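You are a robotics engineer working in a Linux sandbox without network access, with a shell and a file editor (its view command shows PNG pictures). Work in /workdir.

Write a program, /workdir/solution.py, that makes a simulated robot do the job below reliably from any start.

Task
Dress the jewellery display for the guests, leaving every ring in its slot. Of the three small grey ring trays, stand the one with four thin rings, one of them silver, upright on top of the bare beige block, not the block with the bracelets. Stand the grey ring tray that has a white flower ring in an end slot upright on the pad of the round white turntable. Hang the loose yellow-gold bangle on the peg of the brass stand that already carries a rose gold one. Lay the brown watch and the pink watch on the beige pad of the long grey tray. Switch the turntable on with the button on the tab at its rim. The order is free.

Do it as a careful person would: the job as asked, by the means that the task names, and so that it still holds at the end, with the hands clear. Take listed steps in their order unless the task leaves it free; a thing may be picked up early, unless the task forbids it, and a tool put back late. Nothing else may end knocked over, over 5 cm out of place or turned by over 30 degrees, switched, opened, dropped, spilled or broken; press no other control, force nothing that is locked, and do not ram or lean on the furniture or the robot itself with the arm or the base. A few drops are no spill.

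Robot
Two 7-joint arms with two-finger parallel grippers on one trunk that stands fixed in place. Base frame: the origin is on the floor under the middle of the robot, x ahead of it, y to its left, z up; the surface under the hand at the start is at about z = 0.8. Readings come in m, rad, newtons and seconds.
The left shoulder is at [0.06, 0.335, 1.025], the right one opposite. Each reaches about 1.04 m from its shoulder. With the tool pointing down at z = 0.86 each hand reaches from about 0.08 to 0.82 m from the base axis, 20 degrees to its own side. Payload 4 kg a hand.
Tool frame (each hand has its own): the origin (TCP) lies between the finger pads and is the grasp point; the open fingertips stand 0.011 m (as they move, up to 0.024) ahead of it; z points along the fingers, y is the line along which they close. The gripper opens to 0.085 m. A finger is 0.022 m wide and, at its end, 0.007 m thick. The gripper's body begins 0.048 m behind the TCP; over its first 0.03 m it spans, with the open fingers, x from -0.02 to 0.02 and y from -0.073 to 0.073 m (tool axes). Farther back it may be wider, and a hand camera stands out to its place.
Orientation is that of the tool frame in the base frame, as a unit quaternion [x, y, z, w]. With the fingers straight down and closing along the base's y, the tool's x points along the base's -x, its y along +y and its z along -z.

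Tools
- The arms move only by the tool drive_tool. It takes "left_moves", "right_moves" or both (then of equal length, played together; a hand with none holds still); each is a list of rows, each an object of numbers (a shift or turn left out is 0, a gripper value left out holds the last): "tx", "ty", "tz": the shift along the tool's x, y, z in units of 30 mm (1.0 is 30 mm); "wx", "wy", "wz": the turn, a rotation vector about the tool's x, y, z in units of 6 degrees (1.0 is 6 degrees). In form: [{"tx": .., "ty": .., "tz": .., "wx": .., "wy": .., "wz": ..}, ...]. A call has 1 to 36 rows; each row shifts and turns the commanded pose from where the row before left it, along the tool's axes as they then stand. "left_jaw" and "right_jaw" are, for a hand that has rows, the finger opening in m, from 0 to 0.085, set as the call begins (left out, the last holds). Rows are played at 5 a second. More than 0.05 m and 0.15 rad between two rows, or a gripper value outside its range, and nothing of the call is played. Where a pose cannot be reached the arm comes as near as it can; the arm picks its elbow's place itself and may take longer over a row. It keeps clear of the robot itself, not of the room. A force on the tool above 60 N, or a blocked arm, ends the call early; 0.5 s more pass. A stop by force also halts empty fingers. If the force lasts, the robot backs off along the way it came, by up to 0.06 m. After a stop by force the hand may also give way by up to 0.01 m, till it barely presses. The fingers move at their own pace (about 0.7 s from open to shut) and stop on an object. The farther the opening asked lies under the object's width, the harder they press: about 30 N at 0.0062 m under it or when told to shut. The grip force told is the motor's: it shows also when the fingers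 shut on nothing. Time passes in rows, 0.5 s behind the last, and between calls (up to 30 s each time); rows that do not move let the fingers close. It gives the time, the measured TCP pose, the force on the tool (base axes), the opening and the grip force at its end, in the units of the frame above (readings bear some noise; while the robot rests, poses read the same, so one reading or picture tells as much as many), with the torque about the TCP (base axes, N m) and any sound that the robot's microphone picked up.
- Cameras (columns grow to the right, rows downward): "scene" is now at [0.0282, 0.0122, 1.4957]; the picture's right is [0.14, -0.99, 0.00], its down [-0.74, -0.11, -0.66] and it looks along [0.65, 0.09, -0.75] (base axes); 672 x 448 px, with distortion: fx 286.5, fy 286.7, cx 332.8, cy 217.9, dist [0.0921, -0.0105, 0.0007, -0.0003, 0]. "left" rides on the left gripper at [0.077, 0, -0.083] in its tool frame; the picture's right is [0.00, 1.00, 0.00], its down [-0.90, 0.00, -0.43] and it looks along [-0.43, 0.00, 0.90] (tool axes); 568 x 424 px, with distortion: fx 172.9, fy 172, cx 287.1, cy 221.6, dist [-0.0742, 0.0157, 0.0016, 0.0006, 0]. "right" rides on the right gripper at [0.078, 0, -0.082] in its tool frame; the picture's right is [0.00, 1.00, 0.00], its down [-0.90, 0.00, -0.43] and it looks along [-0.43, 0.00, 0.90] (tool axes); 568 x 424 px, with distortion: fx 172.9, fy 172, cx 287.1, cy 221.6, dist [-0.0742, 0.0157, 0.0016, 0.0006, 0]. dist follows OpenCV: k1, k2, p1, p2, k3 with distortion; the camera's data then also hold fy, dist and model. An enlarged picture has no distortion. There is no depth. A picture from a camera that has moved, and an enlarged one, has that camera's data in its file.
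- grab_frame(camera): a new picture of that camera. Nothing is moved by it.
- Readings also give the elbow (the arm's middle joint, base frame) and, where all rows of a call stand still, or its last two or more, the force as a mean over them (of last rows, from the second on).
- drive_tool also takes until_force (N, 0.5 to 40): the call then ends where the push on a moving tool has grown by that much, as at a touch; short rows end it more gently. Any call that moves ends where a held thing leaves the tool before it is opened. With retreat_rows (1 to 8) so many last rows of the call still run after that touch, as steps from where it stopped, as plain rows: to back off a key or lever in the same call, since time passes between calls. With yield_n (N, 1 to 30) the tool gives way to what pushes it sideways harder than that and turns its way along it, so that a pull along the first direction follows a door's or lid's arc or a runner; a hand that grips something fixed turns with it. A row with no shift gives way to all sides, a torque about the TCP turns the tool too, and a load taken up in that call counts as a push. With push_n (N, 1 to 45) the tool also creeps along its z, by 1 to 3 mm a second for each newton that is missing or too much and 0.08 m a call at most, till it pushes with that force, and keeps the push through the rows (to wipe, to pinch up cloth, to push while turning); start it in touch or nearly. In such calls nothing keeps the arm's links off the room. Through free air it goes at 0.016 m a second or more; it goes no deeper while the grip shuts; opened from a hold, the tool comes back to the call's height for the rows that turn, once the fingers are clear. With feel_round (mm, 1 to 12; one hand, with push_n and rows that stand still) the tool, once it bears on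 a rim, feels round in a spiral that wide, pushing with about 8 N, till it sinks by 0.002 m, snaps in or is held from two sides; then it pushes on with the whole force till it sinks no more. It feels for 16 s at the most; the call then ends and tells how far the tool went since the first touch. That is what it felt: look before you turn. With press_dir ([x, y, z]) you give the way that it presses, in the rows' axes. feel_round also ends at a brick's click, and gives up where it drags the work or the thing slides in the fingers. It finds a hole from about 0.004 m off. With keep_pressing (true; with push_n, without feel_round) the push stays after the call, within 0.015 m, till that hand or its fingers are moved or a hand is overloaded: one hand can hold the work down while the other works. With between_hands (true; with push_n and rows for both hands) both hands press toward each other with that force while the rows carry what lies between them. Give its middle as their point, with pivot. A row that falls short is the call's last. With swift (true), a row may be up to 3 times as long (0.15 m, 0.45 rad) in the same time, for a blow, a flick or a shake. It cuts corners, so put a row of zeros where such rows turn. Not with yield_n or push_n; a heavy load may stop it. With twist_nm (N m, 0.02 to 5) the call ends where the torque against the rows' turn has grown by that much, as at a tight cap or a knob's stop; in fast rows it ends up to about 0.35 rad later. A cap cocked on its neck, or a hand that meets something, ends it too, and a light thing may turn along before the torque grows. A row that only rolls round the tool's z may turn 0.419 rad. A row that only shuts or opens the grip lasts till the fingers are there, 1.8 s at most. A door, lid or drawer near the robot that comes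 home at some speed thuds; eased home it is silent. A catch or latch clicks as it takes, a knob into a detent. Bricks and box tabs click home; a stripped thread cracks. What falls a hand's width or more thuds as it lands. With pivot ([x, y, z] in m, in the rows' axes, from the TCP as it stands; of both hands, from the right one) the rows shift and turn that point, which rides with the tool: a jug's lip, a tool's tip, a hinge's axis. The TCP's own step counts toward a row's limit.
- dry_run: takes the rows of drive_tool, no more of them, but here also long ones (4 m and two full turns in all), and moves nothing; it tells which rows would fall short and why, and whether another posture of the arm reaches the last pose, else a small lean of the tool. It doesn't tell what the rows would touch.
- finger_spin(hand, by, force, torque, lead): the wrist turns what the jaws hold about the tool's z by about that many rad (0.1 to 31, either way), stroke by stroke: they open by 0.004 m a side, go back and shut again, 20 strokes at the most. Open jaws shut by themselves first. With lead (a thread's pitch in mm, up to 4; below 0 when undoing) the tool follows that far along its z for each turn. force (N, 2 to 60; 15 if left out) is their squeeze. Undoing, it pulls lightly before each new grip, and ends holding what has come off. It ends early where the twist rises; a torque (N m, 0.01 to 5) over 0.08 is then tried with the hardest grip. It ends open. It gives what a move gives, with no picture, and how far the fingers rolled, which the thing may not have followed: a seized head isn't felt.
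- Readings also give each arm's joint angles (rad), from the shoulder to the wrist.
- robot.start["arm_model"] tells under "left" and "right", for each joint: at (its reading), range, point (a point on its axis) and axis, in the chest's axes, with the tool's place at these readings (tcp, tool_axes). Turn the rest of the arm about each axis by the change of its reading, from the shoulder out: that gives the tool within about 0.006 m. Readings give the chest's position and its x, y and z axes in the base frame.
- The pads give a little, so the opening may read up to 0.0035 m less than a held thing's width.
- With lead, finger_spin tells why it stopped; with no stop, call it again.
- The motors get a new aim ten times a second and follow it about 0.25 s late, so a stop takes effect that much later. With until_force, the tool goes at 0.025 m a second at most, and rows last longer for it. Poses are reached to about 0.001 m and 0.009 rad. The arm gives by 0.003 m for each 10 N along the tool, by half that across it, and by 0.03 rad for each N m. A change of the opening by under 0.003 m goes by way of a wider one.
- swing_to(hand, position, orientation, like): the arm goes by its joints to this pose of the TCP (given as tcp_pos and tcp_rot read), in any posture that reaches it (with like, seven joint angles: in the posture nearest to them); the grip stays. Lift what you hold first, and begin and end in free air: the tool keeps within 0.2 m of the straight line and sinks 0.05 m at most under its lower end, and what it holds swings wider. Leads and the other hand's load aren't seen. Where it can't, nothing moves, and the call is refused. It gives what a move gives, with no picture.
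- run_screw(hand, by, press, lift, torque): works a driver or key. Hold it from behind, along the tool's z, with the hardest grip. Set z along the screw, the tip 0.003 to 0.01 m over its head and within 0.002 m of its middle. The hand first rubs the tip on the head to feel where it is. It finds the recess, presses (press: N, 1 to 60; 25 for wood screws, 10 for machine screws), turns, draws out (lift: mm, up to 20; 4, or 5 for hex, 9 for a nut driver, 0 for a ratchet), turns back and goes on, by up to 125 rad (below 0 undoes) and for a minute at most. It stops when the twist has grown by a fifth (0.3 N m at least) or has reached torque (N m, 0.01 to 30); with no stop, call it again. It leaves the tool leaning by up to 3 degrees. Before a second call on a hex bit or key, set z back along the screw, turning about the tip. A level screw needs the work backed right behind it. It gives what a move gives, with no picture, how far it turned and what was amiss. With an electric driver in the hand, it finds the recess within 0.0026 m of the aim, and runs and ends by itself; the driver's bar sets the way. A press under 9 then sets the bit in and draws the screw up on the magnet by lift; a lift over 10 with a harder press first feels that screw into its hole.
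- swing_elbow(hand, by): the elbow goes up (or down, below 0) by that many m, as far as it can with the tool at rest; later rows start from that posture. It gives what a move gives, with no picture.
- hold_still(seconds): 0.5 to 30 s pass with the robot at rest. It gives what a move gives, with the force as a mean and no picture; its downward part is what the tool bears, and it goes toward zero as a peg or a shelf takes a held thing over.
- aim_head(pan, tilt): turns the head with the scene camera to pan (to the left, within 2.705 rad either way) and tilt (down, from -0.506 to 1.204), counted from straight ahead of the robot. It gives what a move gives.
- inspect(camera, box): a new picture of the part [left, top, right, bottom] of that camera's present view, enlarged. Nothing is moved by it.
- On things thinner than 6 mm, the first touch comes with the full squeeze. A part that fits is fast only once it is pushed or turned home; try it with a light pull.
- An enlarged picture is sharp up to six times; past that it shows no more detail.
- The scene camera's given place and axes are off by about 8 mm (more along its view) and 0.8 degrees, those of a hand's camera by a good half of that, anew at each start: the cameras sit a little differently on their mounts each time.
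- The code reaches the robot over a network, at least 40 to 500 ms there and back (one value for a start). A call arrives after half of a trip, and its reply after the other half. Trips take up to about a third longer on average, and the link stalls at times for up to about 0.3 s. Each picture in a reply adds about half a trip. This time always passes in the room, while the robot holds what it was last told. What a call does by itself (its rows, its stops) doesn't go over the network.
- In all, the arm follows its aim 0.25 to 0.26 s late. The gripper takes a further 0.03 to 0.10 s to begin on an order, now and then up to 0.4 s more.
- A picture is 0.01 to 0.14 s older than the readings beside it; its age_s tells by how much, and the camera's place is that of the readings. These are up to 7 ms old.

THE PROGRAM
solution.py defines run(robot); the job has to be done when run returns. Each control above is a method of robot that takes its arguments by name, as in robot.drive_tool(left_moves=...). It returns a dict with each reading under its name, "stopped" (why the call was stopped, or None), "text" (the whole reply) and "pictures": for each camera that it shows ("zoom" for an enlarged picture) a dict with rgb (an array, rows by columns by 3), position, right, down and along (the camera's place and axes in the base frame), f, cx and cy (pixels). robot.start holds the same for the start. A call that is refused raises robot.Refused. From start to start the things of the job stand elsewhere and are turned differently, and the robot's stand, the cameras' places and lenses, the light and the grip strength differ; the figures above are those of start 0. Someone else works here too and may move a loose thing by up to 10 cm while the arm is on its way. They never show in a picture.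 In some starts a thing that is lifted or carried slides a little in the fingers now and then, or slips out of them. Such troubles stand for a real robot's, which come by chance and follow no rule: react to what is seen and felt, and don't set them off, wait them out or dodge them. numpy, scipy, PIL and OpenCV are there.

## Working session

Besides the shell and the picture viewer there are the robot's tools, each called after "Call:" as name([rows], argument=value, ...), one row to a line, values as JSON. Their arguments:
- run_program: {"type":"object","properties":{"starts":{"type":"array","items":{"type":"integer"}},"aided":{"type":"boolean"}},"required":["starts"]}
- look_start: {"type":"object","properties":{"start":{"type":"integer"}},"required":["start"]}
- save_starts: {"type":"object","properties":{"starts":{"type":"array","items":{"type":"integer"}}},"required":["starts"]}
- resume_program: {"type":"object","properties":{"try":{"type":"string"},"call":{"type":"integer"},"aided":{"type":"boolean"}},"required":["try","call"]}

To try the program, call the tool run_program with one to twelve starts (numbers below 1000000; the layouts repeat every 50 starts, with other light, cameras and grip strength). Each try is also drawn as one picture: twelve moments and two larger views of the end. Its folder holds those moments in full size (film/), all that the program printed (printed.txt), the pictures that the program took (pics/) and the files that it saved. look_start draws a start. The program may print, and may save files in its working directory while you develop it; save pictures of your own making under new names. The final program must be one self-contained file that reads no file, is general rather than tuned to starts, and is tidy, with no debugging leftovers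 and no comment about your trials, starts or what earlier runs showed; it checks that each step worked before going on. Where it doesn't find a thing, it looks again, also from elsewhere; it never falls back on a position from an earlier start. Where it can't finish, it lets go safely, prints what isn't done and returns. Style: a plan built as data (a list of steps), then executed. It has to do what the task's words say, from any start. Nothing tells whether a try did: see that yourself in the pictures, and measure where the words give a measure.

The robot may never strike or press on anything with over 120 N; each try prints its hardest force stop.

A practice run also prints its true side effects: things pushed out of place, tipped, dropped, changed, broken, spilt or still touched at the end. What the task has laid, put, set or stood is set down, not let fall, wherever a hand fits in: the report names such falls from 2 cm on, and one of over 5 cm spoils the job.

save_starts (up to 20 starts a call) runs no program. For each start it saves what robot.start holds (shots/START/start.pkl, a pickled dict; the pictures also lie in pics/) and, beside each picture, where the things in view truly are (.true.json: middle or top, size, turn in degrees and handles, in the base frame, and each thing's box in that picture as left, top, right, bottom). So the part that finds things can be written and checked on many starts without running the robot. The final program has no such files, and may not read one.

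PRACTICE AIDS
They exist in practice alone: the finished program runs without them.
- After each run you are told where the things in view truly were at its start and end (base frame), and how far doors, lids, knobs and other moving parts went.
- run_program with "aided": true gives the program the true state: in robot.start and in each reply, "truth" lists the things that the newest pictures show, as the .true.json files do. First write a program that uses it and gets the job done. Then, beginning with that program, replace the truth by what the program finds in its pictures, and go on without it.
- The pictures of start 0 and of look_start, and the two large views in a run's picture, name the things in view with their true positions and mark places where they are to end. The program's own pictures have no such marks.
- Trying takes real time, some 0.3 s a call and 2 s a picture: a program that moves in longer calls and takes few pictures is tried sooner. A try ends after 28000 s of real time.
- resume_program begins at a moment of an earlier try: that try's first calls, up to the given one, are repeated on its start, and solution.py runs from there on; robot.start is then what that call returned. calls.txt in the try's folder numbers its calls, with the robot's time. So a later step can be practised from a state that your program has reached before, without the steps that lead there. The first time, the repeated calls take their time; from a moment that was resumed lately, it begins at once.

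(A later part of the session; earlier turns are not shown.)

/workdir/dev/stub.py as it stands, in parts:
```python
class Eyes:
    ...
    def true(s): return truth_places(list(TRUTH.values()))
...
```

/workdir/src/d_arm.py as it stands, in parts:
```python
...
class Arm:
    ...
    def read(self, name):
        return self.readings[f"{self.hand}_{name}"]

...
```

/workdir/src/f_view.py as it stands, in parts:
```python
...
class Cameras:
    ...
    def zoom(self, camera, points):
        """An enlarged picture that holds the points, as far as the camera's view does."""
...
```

```bash
cd /workdir && cat src/k_job.py dev/stub.py dev/truth.py dev/log.py dev/build.sh
```

```text
# ----------------------------------------------------------------------------------- the job

Load = namedtuple("Load", "thing grip")


def hand_screens(tool, gap, load=None):
    screens = [(tool, gripper_solids(gap))]
    if load and load.thing != "gold bangle":
        screens.append((tool @ inverse(load.grip.held), SOLIDS[kind_of(load.thing)]))
    return screens


class Job:
    """Carries out the steps of the plan, looking before and after each."""

    def __init__(self, robot):
        self.robot = robot
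        self.readings = dict(robot.start)
        self.arms = [Arm(robot, self.readings, hand) for hand in SIDE]
        self.cameras = Cameras(robot, self.arms)
        self.places = {}
        self.planner = Planner(self.places)
        self.eyes = Eyes(self.cameras, self.places)
        self.loads = {}

    # ---- moving about

    def route(self, arm, goal):
        load = self.loads.get(arm)
        carry = (load.thing, load.grip.held) if load else ()
        path = self.planner.route(arm, arm.tool, goal, arm.gap, *carry)
        return path if path is not None and arm.rehearse(path) else None

    def travel(self, arm, goals):
        """Goes to the first of the goals that has a clear route."""
        for other in self.arms:
            if other is not arm:
                self.park(other)
        for goal in goals:
            path = self.route(arm, goal)
            if path is not None:
                if not arm.follow(path) or apart(arm.tool, goal) > 0.01:
                    raise Trouble(f"the {arm.hand} arm was stopped on its way")
                return
        raise Trouble(f"the {arm.hand} arm has no clear route")

    def park(self, arm):
        """Takes the hand to its side, out of the head camera's view of the table."""
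        rest = shifted(0.33, 0.58 * arm.side, 1.13) @ turned("z", 180) @ DOWN
        if apart(arm.tool, rest) < 0.02:
            return
        path = self.route(arm, rest)
        if path is None or not arm.follow(path):
            arm.escape(rest)

    def vantages(self, arm, near, name):
        """Tool poses about this one from which the hand's camera sees most of the thing."""
        points = carried(self.places[name], skin_of(name))
        level = turned("z", math.degrees(tilt_and_yaw(near)[1]))[:3, :3]
        scored = []
        for offset in itertools.product((0, 0.04, 0.08, -0.04), (0, 0.05, -0.05), (0.02, 0.05, 0.09)):
            tool = shifted(*level @ offset) @ near
            if arm.reaches(tool):
                seen = self.cameras.in_sight(arm.hand, tool, points, hand_screens(tool, arm.gap, self.loads.get(arm)))
                scored.append((1.5 * np.linalg.norm(offset) - seen.mean(), len(scored), tool))
        return [tool for *_, tool in sorted(scored)[:12]]

    # ---- looking

    def prepare(self):
        views = []
        for arm in self.arms:
            arm.follow(line(arm.tool, shifted(z=max(0, 1.07 - arm.tool[2, 3])) @ arm.tool), gap=OPEN)
            for x, y, yaw, lean in ((0.47, 0.26, 40, 0), (0.45, 0.3, 120, 25), (0.47, 0.36, 200, 25), (0.4, 0.38, 270, 0)):
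                arm.follow(line(arm.tool, shifted(x, y * arm.side, 1.07) @ turned("z", yaw * arm.side) @ DOWN @ turned("y", lean)))
                views.append((arm.hand, self.cameras.take(arm.hand), hand_screens(arm.tool, arm.gap)))
            self.park(arm)
        self.readings.update(self.robot.aim_head(pan=0.0, tilt=0.92))
        self.cameras.take("scene")
        self.eyes.calibrate(views)
        self.survey()

    def survey(self):
        for arm in self.arms:
            self.park(arm)
        self.eyes.survey()

    def look_at(self, arm, name):
        """Finds a thing from close by. Tells whether it is still about where it was last seen."""
        before = self.places[name]
        if not self.eyes.find(arm.hand, name, hand_screens(arm.tool, arm.gap, self.loads.get(arm))):
            raise Trouble(f"the {name} is not where it was last seen")
        points = skin_of(name)
        return np.abs(carried(before, points) - carried(self.places[name], points)).max() < 0.012

    def look_in_hand(self, arm):
        """Checks that the load is still held, and notes how it sits in the fingers."""
        thing, grip = self.loads[arm]
        if arm.gap < grip.width - 0.005:
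            del self.loads[arm]
            raise Trouble(f"the {thing} has slipped out of the fingers")
        pose = self.eyes.find_held(arm.hand, thing, arm.tool @ inverse(grip.held), hand_screens(arm.tool, arm.gap))
        if pose is not None:
            self.loads[arm] = Load(thing, grip._replace(held=inverse(pose) @ arm.tool))

    # ---- carrying

    def choose(self, step, arm=None):
        """The easiest way to do the step, with this arm's load if one is given."""
        arms, grips = ([arm], [self.loads[arm].grip]) if arm else (self.arms, grips_for(kind_of(step.thing)))
        for choice in self.planner.choices(step, arms, grips, holding=bool(arm)):
            return choice
        raise Trouble(f"no way in reach to {step.action} the {step.thing}")

    def pick_up(self, step):
        thing = step.thing
        for _ in range(4):
            arm, grip, _ = self.choose(step)
            self.travel(arm, self.vantages(arm, backed_off(self.places[thing] @ grip.tool), thing))
            if self.look_at(arm, thing) and self.planner.grip_fits(thing, grip):
                break
        else:
            raise Trouble(f"the {thing} does not keep its place")
        tool = self.places[thing] @ grip.tool
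        arm.set_gap(grip.opening)
        self.approach(arm, backed_off(tool))
        if not (arm.feel_to(shifted(z=0.004) @ tool) and arm.settle(tool)):
            raise Trouble(f"the fingers touched something at the {thing}")
        arm.set_gap(grip.width - 0.009)
        if not -0.004 < arm.gap - grip.width < 0.005:
            raise Trouble(f"the fingers did not close on the {thing}")
        self.loads[arm] = Load(thing, grip)
        arm.move(shifted(z=0.03) @ arm.tool, 0.006)
        self.look_in_hand(arm)
        return arm

    def approach(self, arm, goal):
        """A short move straight to a pose close by, or by a route if something is in the way."""
        path = line(arm.tool, goal, 0.015, 0.1)
        load = self.loads.get(arm)
        skin = hand_skin(round(arm.gap, 3))
        if load:
            skin = np.concatenate([skin, carried(inverse(load.grip.held), skin_of(load.thing))])
        if not (arm.can_follow(path) and len(path) < 14
                and clearance(carried(path, skin), self.places, [load.thing] if load else []) > 0.005):
            self.travel(arm, [goal])
        elif not arm.follow(path):
            raise Trouble(f"the {arm.hand} arm was stopped on its way")

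    def put_down(self, step, arm):
        for _ in range(4):
            _, grip, way = self.choose(step, arm)
            self.travel(arm, self.vantages(arm, way.poses[0] @ grip.held, step.target))
            self.look_in_hand(arm)
            if self.look_at(arm, step.target):
                break
        else:
            raise Trouble(f"the {step.target} does not keep its place")
        _, grip, way = self.choose(step, arm)
        self.approach(arm, way.poses[0] @ grip.held)
        self.look_in_hand(arm)
        _, grip, way = self.choose(step, arm)
        first, second, last = way.poses @ grip.held
        self.approach(arm, first)
        if not arm.feel_to(second):
            raise Trouble(f"the {step.thing} touched something before the {step.target}")
        arm.settle(last)
        self.let_go(arm)

    def let_go(self, arm):
        thing, grip = self.loads.pop(arm)
        self.places[thing] = arm.tool @ inverse(grip.held)
        arm.set_gap(arm.gap + 0.008)
        arm.move(backed_off(arm.tool), 0.006)
        arm.set_gap(OPEN)

    def transfer(self, step):
        arm = self.pick_up(step)
        self.put_down(step, arm)
        self.travel(arm, self.vantages(arm, arm.tool, step.thing))
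        self.eyes.find(arm.hand, step.thing, hand_screens(arm.tool, arm.gap))

    def switch_on(self, step):
        def over_button(flip):
            return (self.places[step.thing] @ shifted(*BUTTON) @ shifted(0.004, 0, fingertip(0))
                    @ turned("z", 90 + flip) @ DOWN)

        arm, flip = min(itertools.product(self.arms, (0, 180)), key=lambda pair: awkwardness(pair[0], over_button(pair[1])))
        self.travel(arm, self.vantages(arm, shifted(z=0.06) @ over_button(flip), step.thing))
        self.look_at(arm, step.thing)
        arm.set_gap(0)
        self.approach(arm, shifted(z=0.05) @ over_button(flip))
        arm.feel_to(shifted(z=0.005) @ over_button(flip))
        arm.feel_to(shifted(z=-0.008) @ over_button(flip), 0.0007, 5.0)
        arm.move(shifted(z=0.06) @ arm.tool, 0.008)
        arm.set_gap(OPEN)

    def carry_out(self, step):
        if step.action == "switch on":
            self.switch_on(step)
        else:
            self.transfer(step)


def run(robot):
    job = Job(robot)
    job.prepare()
    for step in PLAN:
        for attempt in range(2):
            try:
                job.carry_out(step)
                break
            except Trouble as trouble:
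                print(trouble)
                for arm in job.arms:
                    if arm in job.loads:
                        return
                    if arm.gap < 0.08:
                        arm.set_gap(arm.gap + 0.012)
                        arm.move(backed_off(arm.tool), 0.006)
                        arm.set_gap(OPEN)
                job.survey()
    job.survey()


class Eyes:
    def __init__(s, cameras, places): s.cameras, s.places = cameras, places
    def calibrate(s, views): pass
    def true(s): return truth_places(list(TRUTH.values()))
    def survey(s):
        for x, y in itertools.product(((0.17, 0.52), (0.5, 0.98)), ((0.62, 0.17), (0.23, -0.23), (-0.17, -0.62))):
            s.cameras.zoom('scene', np.array([[a, b, z] for a in x for b in y for z in (0.8, 0.86)]))
        s.places.update(s.true())
        if not hasattr(s, 'sorted'):
            s.sorted = True
            for n in ('thin', 'flower', 'third'):
                s.cameras.zoom('scene', s.around(n + ' ring tray', s.places[n + ' ring tray'], 0.01))
            print('missing', [n for n in ('brass stand', 'plinth', 'bracelet block', 'third ring tray', 'green ring tray', 'pink ring tray') if n not in s.places])
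    def around(s, name, pose, m):
        p = carried(pose, skin_of(name)); return np.concatenate([p + d for d in m * np.array([[1, 1, 0], [1, -1, 0], [-1, 1, 0], [-1, -1, 0]])])
    def find(s, hand, name, screens):
        s.cameras.zoom(hand, s.around(name, s.places[name], 0.02))
        t = s.true()[name]
        if apart(t, s.places[name]) > 0.02: s.cameras.take(hand); t = s.true()[name]
        print('  find', name, np.round(t[:3, 3], 3), 'off', np.round(t[:3, 3] - s.places[name][:3, 3], 4), [v.get('tilt') for k, v in TRUTH.items() if name in truth_places([v])])
        if t[2, 3] < 0.9: s.places[name] = t
        return True
    def find_held(s, hand, name, pose, screens):
        s.cameras.zoom(hand, s.around(name, pose, 0.008))
        v = [v for k, v in TRUTH.items() if name in truth_places([v])][0]
        c = carried(pose, np.array([[0, 0, {'ring tray': 0.0105, 'watch': 0.005, 'gold bangle': 0.003}[kind_of(name)]]]))[0]
        d = np.array(v['centre']) - c
        print('  held', name, 'off', np.round(d, 4), 'tilt', v['tilt'], 'want', round(math.degrees(math.acos(min(1, pose[2, 2])))), 'dyaw', round(wrapped(v['yaw'] - heading(pose), 90)))
        return shifted(*d) @ pose


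def truth_places(things):
    P = {}
    names = {'knot ring tray': 'thin ring tray', 'shell ring tray': 'flower ring tray', 'wreath ring tray': 'third ring tray',
             'green ring tray': 'green ring tray', 'pink ring tray': 'pink ring tray', 'brown watch': 'brown watch', 'pink watch': 'pink watch',
             'gold bangle': 'gold bangle', 'small block top': 'bare block', 'turntable pad': 'turntable', 'bangle stand peg': 'brass stand',
             'watch tray pad': 'long tray', 'bracelet display block': 'bracelet block', 'grey bangle plinth': 'plinth'}
    T = {t['name']: t for t in things}
    for n, t in T.items():
        if n not in names: continue
        c = t.get('centre') or t['top']; yaw = t['yaw']; m = names[n]
        if 'ring tray' in m: P[m] = shifted(c[0], c[1], c[2] - 0.0105) @ turned('z', yaw + 90)
        elif 'watch' in m: P[m] = shifted(c[0], c[1], c[2] - 0.005) @ turned('z', yaw)
        elif m == 'gold bangle': P[m] = shifted(c[0], c[1], c[2] - 0.003) @ turned('z', yaw)
        elif m == 'turntable':
            if 'turntable switch' in T:
                s = T['turntable switch']['centre']; yaw = math.degrees(math.atan2(s[1] - c[1], s[0] - c[0])) + 90
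            P[m] = shifted(c[0], c[1], c[2] - 0.034) @ turned('z', yaw - 90)
        elif m == 'brass stand': P[m] = shifted(c[0], c[1], c[2] - 0.152) @ turned('z', yaw - 90) @ shifted(-0.018)
        elif m == 'long tray': P[m] = shifted(c[0], c[1], c[2] - 0.031) @ turned('z', yaw)
        elif m == 'bare block': P[m] = shifted(c[0], c[1], c[2] - 0.052) @ turned('z', yaw)
        else: P[m] = shifted(c[0], c[1], 0.801) @ turned('z', yaw)
    return P


# ===== dev logging =====
import pickle, time as _time
LOG = []; TRUTH = {}; _T0 = _time.time()
class Spy:
    def __init__(s, r):
        s._r = r; s.start = r.start; s.Refused = r.Refused; s.last = dict(r.start); s.see(r.start); s.pic = None
    def see(s, rep):
        for t in rep.get('truth') or []:
            o = TRUTH.get(t['name'])
            if o and rep.get('pictures') and s.last.get('time') is not None:
                a, b = (np.array(x.get('centre') or x.get('top')) for x in (o, t))
                if np.linalg.norm(a - b) > 0.004 and abs(a[2] - b[2]) < 0.003 and a[2] < 0.86 and 'ring' != t['name'][-4:] and 'chain' not in t['name']: print('   TRUTH moved', t['name'], a, b, 't', s.last['time'])
            TRUTH[t['name']] = t
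    def __getattr__(s, name):
        def call(**k):
            rep = getattr(s._r, name)(**k)
            if 'time' in rep: s.last.update({a: b for a, b in rep.items() if a not in ('pictures', 'truth')})
            if rep.get('pictures'):
                s.see(rep); p = dict(next(iter(rep['pictures'].values())))
                p['rgb'] = cv2.imencode('.png', p['rgb'])[1]
                LOG.append(dict(kind='pic', camera=k.get('camera'), pic=p, truth=rep.get('truth'), all=dict(TRUTH), state={a: b for a, b in s.last.items() if 'tcp' in a or 'gap' in a or a == 'time'}))
            if name == 'drive_tool' and rep['stopped']:
                h = 'left' if 'left_moves' in k else 'right'
                print('   stop', h, rep['time'], rep[h + '_tcp_pos'], rep[h + '_force'], rep[h + '_finger_gap'], rep['stopped'][:110])
            if name == 'dry_run' and 'fall short' in rep['text']: print('   dry', rep['text'][:200])
            if name == 'swing_to': print('   swing', rep['stopped'])
            return rep
        return call
def _wrap(cls, name, say):
    f = getattr(cls, name)
    def g(self, *a, **k):
        n = len(LOG); r = f(self, *a, **k); say(self, r, n, *a, **k); return r
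    setattr(cls, name, g)
def _inc(t): return round(math.degrees(math.acos(min(1, -t[2, 2]))))
_last = [None]
def _choice(self, c, n, step, arm=None):
    t = c.way.poses[-1] @ c.grip.held; key = (step, c.arm.hand, round(c.grip.cost), round(c.way.cost))
    if key != _last[0]: print(f"choose {step.thing} {c.arm.hand} g{c.grip.cost:.0f} w{c.way.cost:.0f} picklean {_inc(c.grip.tool)} putlean {_inc(t)} t {self.readings['time']} real {_time.time()-_T0:.0f}")
    _last[0] = key
_wrap(Job, 'choose', _choice)
_wrap(Job, 'pick_up', lambda self, arm, n, step: print('  picked', arm.gap, arm.read('grasp_force'), 'q', arm.read('joint angles'), 'model', np.round(arm.posture(arm.tool), 2)))
for _n in ('find', 'find_held', 'survey', 'calibrate'):
    def _note(self, r, n, *a, _n=_n, **k):
        LOG.append(dict(kind=_n, first=n, args=[x for x in a if isinstance(x, (str, np.ndarray))], result=r, places=dict(self.places), mounts=dict(self.cameras.mounts)))
    _wrap(Eyes, _n, _note)
_run = run
def run(robot):
    try: _run(Spy(robot))
    finally:
        pickle.dump(dict(log=LOG, start={k: v for k, v in robot.start.items()}), open('log.pkl', 'wb')); print('real', round(_time.time() - _T0))
#!/bin/bash
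# usage: build.sh [aided|log]   (no arg: the clean program)
cd /workdir
case "$1" in
 aided) cat src/[a-f]_*.py dev/truth.py dev/stub.py src/k_*.py dev/log.py $2 > solution.py;;
 log) cat src/[a-z]_*.py dev/truth.py dev/log.py $2 > solution.py;;
 *) cat src/[a-z]_*.py > solution.py;;
esac
python3 -m py_compile solution.py && wc -l solution.py
```

```bash
cd /workdir && ls runs/005_start4 runs/005_start4/pics | head -100; cat runs/005_start4/calls.txt | cut -c1-110 | head -190
```

```text
runs/005_start4:
calls.txt
film
film.png
log.pkl
pics
printed.txt
solution.py

runs/005_start4/pics:
000_left.json
000_left.png
000_right.json
000_right.png
000_scene.json
000_scene.png
003_left.json
003_left.png
006_left.json
006_left.png
008_left.json
008_left.png
011_left.json
011_left.png
017_right.json
017_right.png
020_right.json
020_right.png
022_right.json
022_right.png
025_right.json
025_right.png
030_scene.json
030_scene.png
031_zoom.json
031_zoom.png
032_zoom.json
032_zoom.png
033_zoom.json
033_zoom.png
034_zoom.json
034_zoom.png
035_zoom.json
035_zoom.png
036_zoom.json
036_zoom.png
037_zoom.json
037_zoom.png
039_zoom.json
039_zoom.png
040_zoom.json
040_zoom.png
044_zoom.json
044_zoom.png
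054_zoom.json
054_zoom.png
058_zoom.json
058_zoom.png
059_zoom.json
059_zoom.png
061_zoom.json
061_zoom.png
074_zoom.json
074_zoom.png
079_zoom.json
079_zoom.png
087_zoom.json
087_zoom.png
091_zoom.json
091_zoom.png
092_zoom.json
092_zoom.png
095_zoom.json
095_zoom.png
105_zoom.json
105_zoom.png
112_zoom.json
112_zoom.png
120_zoom.json
120_zoom.png
124_zoom.json
124_zoom.png
125_zoom.json
125_zoom.png
127_zoom.json
127_zoom.png
139_zoom.json
139_zoom.png
143_zoom.json
143_zoom.png
152_zoom.json
152_zoom.png
155_zoom.json
155_zoom.png
156_zoom.json
156_zoom.png
158_zoom.json
158_zoom.png
169_zoom.json
169_zoom.png
1 1.0 s drive_tool
2 3.2 s drive_tool
3 3.7 s grab_frame
4 7.9 s drive_tool
5 8.4 s grab_frame
6 13.0 s drive_tool
7 13.4 s grab_frame
8 17.3 s drive_tool
9 17.8 s grab_frame
10 18.5 s dry_run
11 22.9 s drive_tool
12 24.1 s drive_tool
13 26.4 s drive_tool
14 26.8 s grab_frame
15 31.1 s drive_tool
16 31.6 s grab_frame
17 36.0 s drive_tool
18 36.5 s grab_frame
19 40.5 s drive_tool
20 41.0 s grab_frame
21 41.8 s dry_run
22 46.1 s drive_tool
23 47.7 s aim_head
24 48.2 s grab_frame
25 49.0 s inspect
26 49.7 s inspect
27 50.5 s inspect
28 51.2 s inspect
29 52.0 s inspect
30 52.7 s inspect
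31 53.5 s inspect
32 54.2 s inspect
33 55.0 s inspect
34 56.6 s dry_run
35 60.1 s drive_tool
36 60.6 s inspect
37 62.9 s drive_tool
38 64.3 s drive_tool
39 67.5 s drive_tool
40 69.5 s drive_tool
41 71.0 s drive_tool
42 73.2 s drive_tool
43 75.4 s drive_tool
44 75.9 s inspect
45 77.3 s dry_run
46 82.5 s drive_tool
47 82.9 s inspect
48 83.7 s inspect
49 86.2 s drive_tool
50 86.7 s inspect
51 88.3 s drive_tool
52 90.8 s drive_tool
53 93.8 s drive_tool
54 95.2 s drive_tool
55 97.2 s drive_tool
56 100.0 s drive_tool
57 102.2 s drive_tool
58 102.8 s dry_run
59 104.8 s drive_tool
60 105.2 s inspect
61 107.8 s dry_run
62 115.7 s drive_tool
63 116.2 s inspect
64 118.5 s drive_tool
65 120.1 s drive_tool
66 123.5 s drive_tool
67 125.1 s drive_tool
68 127.2 s drive_tool
69 129.6 s drive_tool
70 130.1 s inspect
71 131.4 s dry_run
72 137.0 s drive_tool
73 137.5 s inspect
74 138.3 s inspect
75 141.5 s drive_tool
76 142.0 s inspect
77 143.7 s drive_tool
78 146.1 s drive_tool
79 148.7 s drive_tool
80 150.7 s drive_tool
81 153.5 s drive_tool
82 155.7 s drive_tool
83 156.2 s dry_run
84 158.3 s drive_tool
85 158.8 s inspect
86 165.2 s dry_run
87 170.0 s drive_tool
88 170.5 s dry_run
89 176.5 s drive_tool
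90 176.9 s inspect
91 179.2 s drive_tool
92 180.6 s drive_tool
93 183.8 s drive_tool
94 185.8 s drive_tool
95 188.2 s drive_tool
96 190.4 s drive_tool
97 190.8 s inspect
98 195.3 s dry_run
99 200.9 s drive_tool
100 201.4 s inspect
101 202.1 s inspect
102 207.4 s drive_tool
103 207.9 s inspect
104 213.0 s drive_tool
105 216.8 s drive_tool
106 221.2 s drive_tool
107 222.8 s drive_tool
108 224.7 s drive_tool
109 227.3 s drive_tool
110 229.3 s drive_tool
111 229.9 s dry_run
112 231.9 s drive_tool
113 232.3 s inspect
114 233.7 s dry_run
115 240.7 s drive_tool
116 241.2 s inspect
117 244.0 s drive_tool
118 245.6 s drive_tool
119 249.0 s drive_tool
120 251.0 s drive_tool
121 252.3 s drive_tool
122 254.5 s drive_tool
123 256.7 s drive_tool
124 257.2 s inspect
125 258.3 s dry_run
126 263.9 s drive_tool
127 264.3 s inspect
128 265.1 s inspect
129 267.8 s drive_tool
130 268.3 s inspect
131 269.8 s drive_tool
132 272.2 s drive_tool
133 274.8 s drive_tool
134 276.7 s drive_tool
135 279.5 s drive_tool
136 281.7 s drive_tool
137 282.3 s dry_run
138 284.7 s drive_tool
139 285.1 s inspect
140 286.4 s dry_run
141 290.4 s drive_tool
142 290.9 s inspect
143 293.2 s drive_tool
144 294.6 s drive_tool
145 298.0 s drive_tool
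146 299.8 s drive_tool
147 301.2 s drive_tool
148 303.3 s drive_tool
149 305.5 s drive_tool
150 306.0 s inspect
151 307.3 s dry_run
152 312.1 s drive_tool
153 312.6 s inspect
154 313.3 s inspect
155 316.3 s drive_tool
156 316.8 s inspect
157 318.3 s drive_tool
158 320.7 s drive_tool
159 323.9 s drive_tool
160 325.9 s drive_tool
161 328.7 s drive_tool
162 330.9 s drive_tool
163 331.4 s dry_run
164 333.8 s drive_tool
165 334.3 s inspect
166 335.1 s dry_run
167 339.9 s drive_tool
168 340.4 s inspect
169 343.1 s drive_tool
170 344.5 s drive_tool
171 347.9 s drive_tool
172 351.6 s drive_tool
173 354.2 s drive_tool
174 356.8 s drive_tool
175 357.3 s dry_run
176 364.0 s drive_tool
177 364.5 s inspect
178 365.2 s inspect
179 366.0 s inspect
180 366.8 s inspect
181 367.5 s inspect
182 368.3 s inspect
```

```bash
cd /workdir && cat dev/mont.py && ls shots/0 shots/0/pics && cat runs/005_start4/printed.txt | cut -c1-200
```

```text
import sys, cv2, numpy as np
def mont(files, out, cols=2, scale=1.0, labels=None):
    ims=[cv2.imread(f) if isinstance(f,str) else f for f in files]
    ims=[cv2.resize(i,None,fx=scale,fy=scale,interpolation=cv2.INTER_CUBIC if scale>1 else cv2.INTER_AREA) for i in ims]
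    h=max(i.shape[0] for i in ims); w=max(i.shape[1] for i in ims)
    rows=(len(ims)+cols-1)//cols
    M=np.zeros((rows*h,cols*w,3),np.uint8)
    for k,i in enumerate(ims):
        r,c=divmod(k,cols); M[r*h:r*h+i.shape[0],c*w:c*w+i.shape[1]]=i
        if labels: cv2.putText(M,str(labels[k]),(c*w+5,r*h+18),0,0.6,(0,255,0),2)
    cv2.imwrite(out,M)
if __name__=='__main__':
    mont(sys.argv[4:],sys.argv[1],int(sys.argv[2]),float(sys.argv[3]))
shots/0:
pics
start.pkl

shots/0/pics:
000_left.json
000_left.png
000_left.true.json
000_right.json
000_right.png
000_right.true.json
000_scene.json
000_scene.png
000_scene.true.json
missing ['green ring tray', 'pink ring tray']
choose brown watch left g56 w20 picklean 30 putlean 30 t 47.7 real 95
  find brown watch [0.463 0.385 0.8  ] off [0. 0. 0.] [1]
  held brown watch off [-0.0001 -0.0001  0.0006] tilt 1 want 1 dyaw 0
  picked 0.0396 28.8 q [-0.225, 0.833, -0.037, 1.37, -0.061, 1.464, -0.143] model [ 0.57  1.52 -0.57]
  held brown watch off [-0.0006  0.0002  0.0005] tilt 1 want 0 dyaw 0
  find long tray [0.813 0.224 0.801] off [0. 0. 0.] [None]
  held brown watch off [-0.      0.0001 -0.0002] tilt 1 want 0 dyaw 0
  find brown watch [0.834 0.223 0.832] off [ 0.0009  0.0001 -0.0006] [1]
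choose pink watch left g2 w476 picklean 0 putlean 8 t 104.8 real 191
  find pink watch [0.281 0.206 0.8  ] off [0. 0. 0.] [1]
  held pink watch off [0.0008 0.0006 0.0002] tilt 1 want 0 dyaw 0
  picked 0.0398 29.0 q [0.091, 0.269, -0.494, 2.37, 0.244, 0.546, 0.686] model [ 0.29  0.79 -0.  ]
choose pink watch left g2 w448 picklean 0 putlean 4 t 129.6 real 225
  held pink watch off [-0.0004 -0.0004 -0.0004] tilt 5 want 4 dyaw 0
  find long tray [0.813 0.224 0.8  ] off [ 0.     0.    -0.001] [None]
choose pink watch left g2 w476 picklean 0 putlean 8 t 137.0 real 239
  held pink watch off [-0.0006  0.0007  0.0009] tilt 9 want 8 dyaw 0
  find pink watch [0.777 0.222 0.831] off [-0.0015 -0.0019 -0.005 ] [1]
choose gold bangle right g2 w15 picklean 40 putlean 40 t 158.3 real 272
  find gold bangle [ 0.272 -0.409  0.8  ] off [0. 0. 0.] [0]
  held gold bangle off [ 0.0004  0.0018 -0.0011] tilt 1 want 0 dyaw 1
  picked 0.0538 22.2 q [-1.211, 0.651, -0.468, 2.093, -0.171, 1.016, 2.587] model [0.37 1.   2.2 ]
  held gold bangle off [-0.0001 -0.0008  0.0005] tilt 80 want 80 dyaw 9
  find brass stand [ 0.525 -0.445  0.8  ] off [0. 0. 0.] [None]
  held gold bangle off [-0.0002  0.0009 -0.0001] tilt 80 want 80 dyaw 9
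  find gold bangle [ 0.511 -0.429  0.92 ] off [-0.0002 -0.0006 -0.0054] [86]
choose thin ring tray right g8 w0 picklean 10 putlean 10 t 231.9 real 394
  find thin ring tray [ 0.733 -0.055  0.801] off [0. 0. 0.] [0]
  held thin ring tray off [ 0.0006 -0.0005 -0.0001] tilt 0 want 0 dyaw 0
  picked 0.0441 28.0 q [0.374, 1.134, -0.291, 0.599, 0.412, 1.33, -0.983] model [ 0.71  1.41 -1.07]
  held thin ring tray off [-0.0005 -0.0003  0.0004] tilt 0 want 0 dyaw 0
  find bare block [0.37  0.029 0.8  ] off [0. 0. 0.] [None]
  held thin ring tray off [0.0004 0.     0.0001] tilt 0 want 0 dyaw 0
  find thin ring tray [0.37  0.03  0.852] off [-0.0004  0.0007 -0.0002] [0]
choose flower ring tray right g2 w0 picklean 0 putlean 0 t 284.7 real 502
  find flower ring tray [0.619 0.015 0.801] off [0. 0. 0.] [0]
  held flower ring tray off [-0.0004 -0.0011 -0.0007] tilt 0 want 0 dyaw 0
  picked 0.0443 28.6 q [0.339, 1.082, -0.665, 0.834, 0.595, 1.367, 0.295] model [0.67 1.39 0.29]
  held flower ring tray off [ 0.0003  0.0004 -0.0002] tilt 0 want 0 dyaw 0
  find turntable [ 0.399 -0.199  0.8  ] off [0. 0. 0.] [None]
  held flower ring tray off [-0.0007  0.0001  0.0007] tilt 0 want 0 dyaw 0
   stop right 323.9 [0.3988, -0.1982, 0.8608] [0.1, -0.8, -0.1] 0.0443 stopped in row 10 (right hand): the force on the tool changed by as much as was asked; the commanded pose now 
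  find flower ring tray [ 0.398 -0.199  0.834] off [-0.0002 -0.0002 -0.0002] [0]
  find turntable [ 0.399 -0.199  0.8  ] off [0. 0. 0.] [None]
   stop right 351.6 [0.3729, -0.2783, 0.8399] [-0.4, -0.4, 1.4] 0.0 stopped in row 14 (right hand): the force on the tool changed by as much as was asked; the commanded pose now 
real 680
```

```bash
cd /workdir && P=runs/005_start4/pics && python3 dev/mont.py view/a.png 3 0.8 $P/031_zoom.png $P/032_zoom.png $P/033_zoom.png $P/034_zoom.png $P/035_zoom.png $P/036_zoom.png $P/030_scene.png $P/037_zoom.png $P/039_zoom.png && python3 dev/mont.py view/b.png 4 0.7 $P/003_left.png $P/006_left.png $P/008_left.png $P/011_left.png $P/017_right.png $P/020_right.png $P/022_right.png $P/025_right.png
```

```text
(no output)
```

View /workdir/view/a.png

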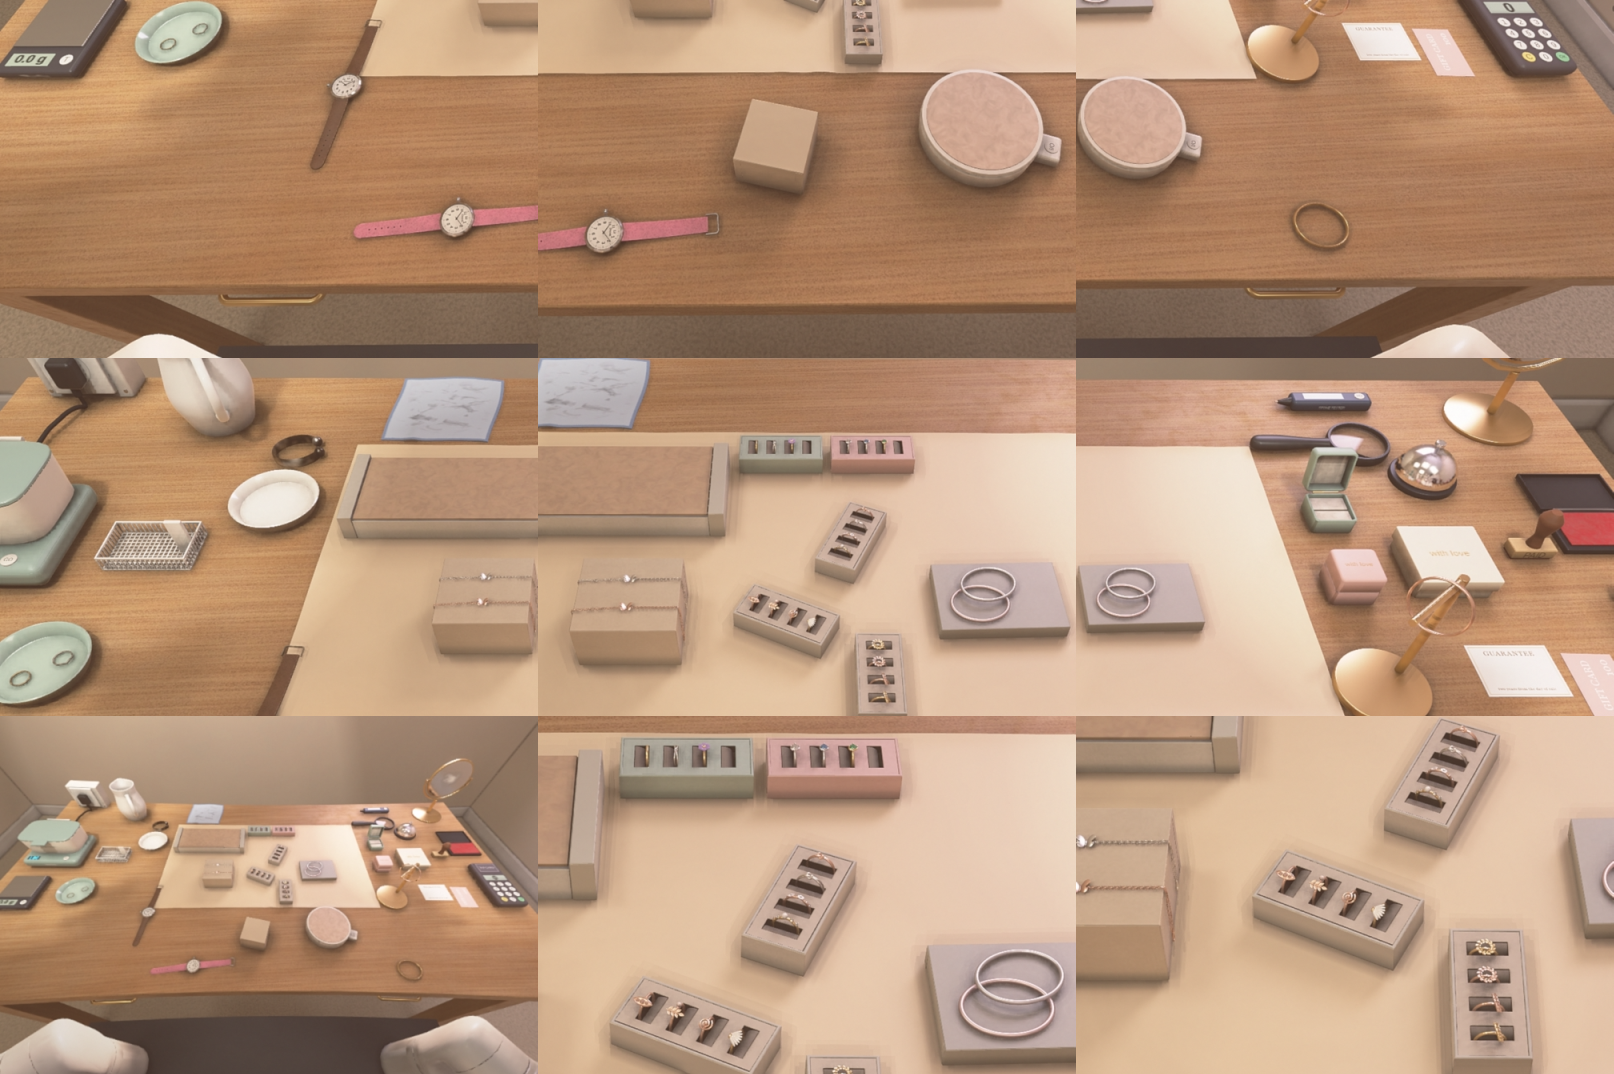

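View /workdir/view/b.png

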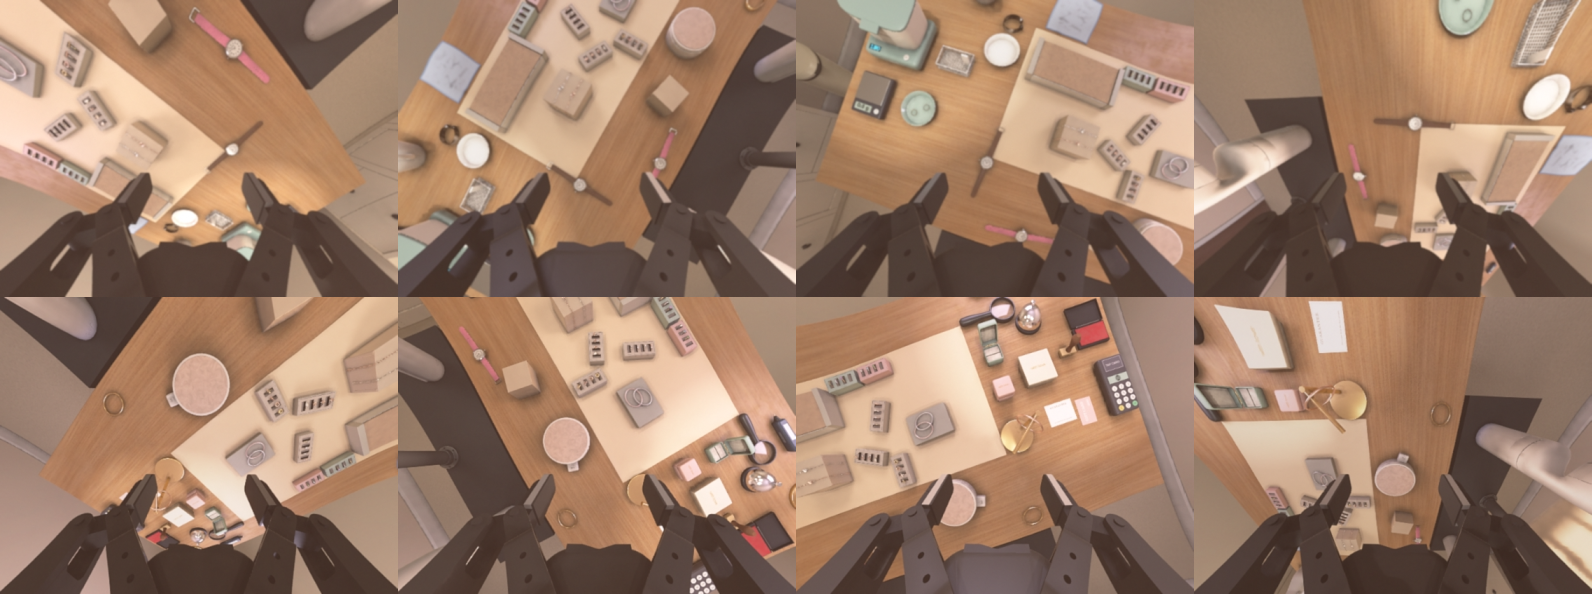

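```bash
cd /workdir && python3 - <<'E'
s=open('dev/stub.py').read()
s=s.replace("""            for n in ('thin', 'flower', 'third'):
                s.cameras.zoom""","""            for x, y in itertools.product((0.5, 0.63, 0.76, 0.88), (0.2, 0.03, -0.14)):
                if all(n + ' ring tray' in s.places for n in ('thin', 'flower', 'third')): break
                s.cameras.zoom('scene', np.array([[x, y, 0.81]])); s.places.update(s.true())
            for n in ('thin', 'flower', 'third'):
                if n + ' ring tray' in s.places: s.cameras.zoom""")
open('dev/stub.py','w').write(s)
E
dev/build.sh aided
```

```text
915 solution.py
```

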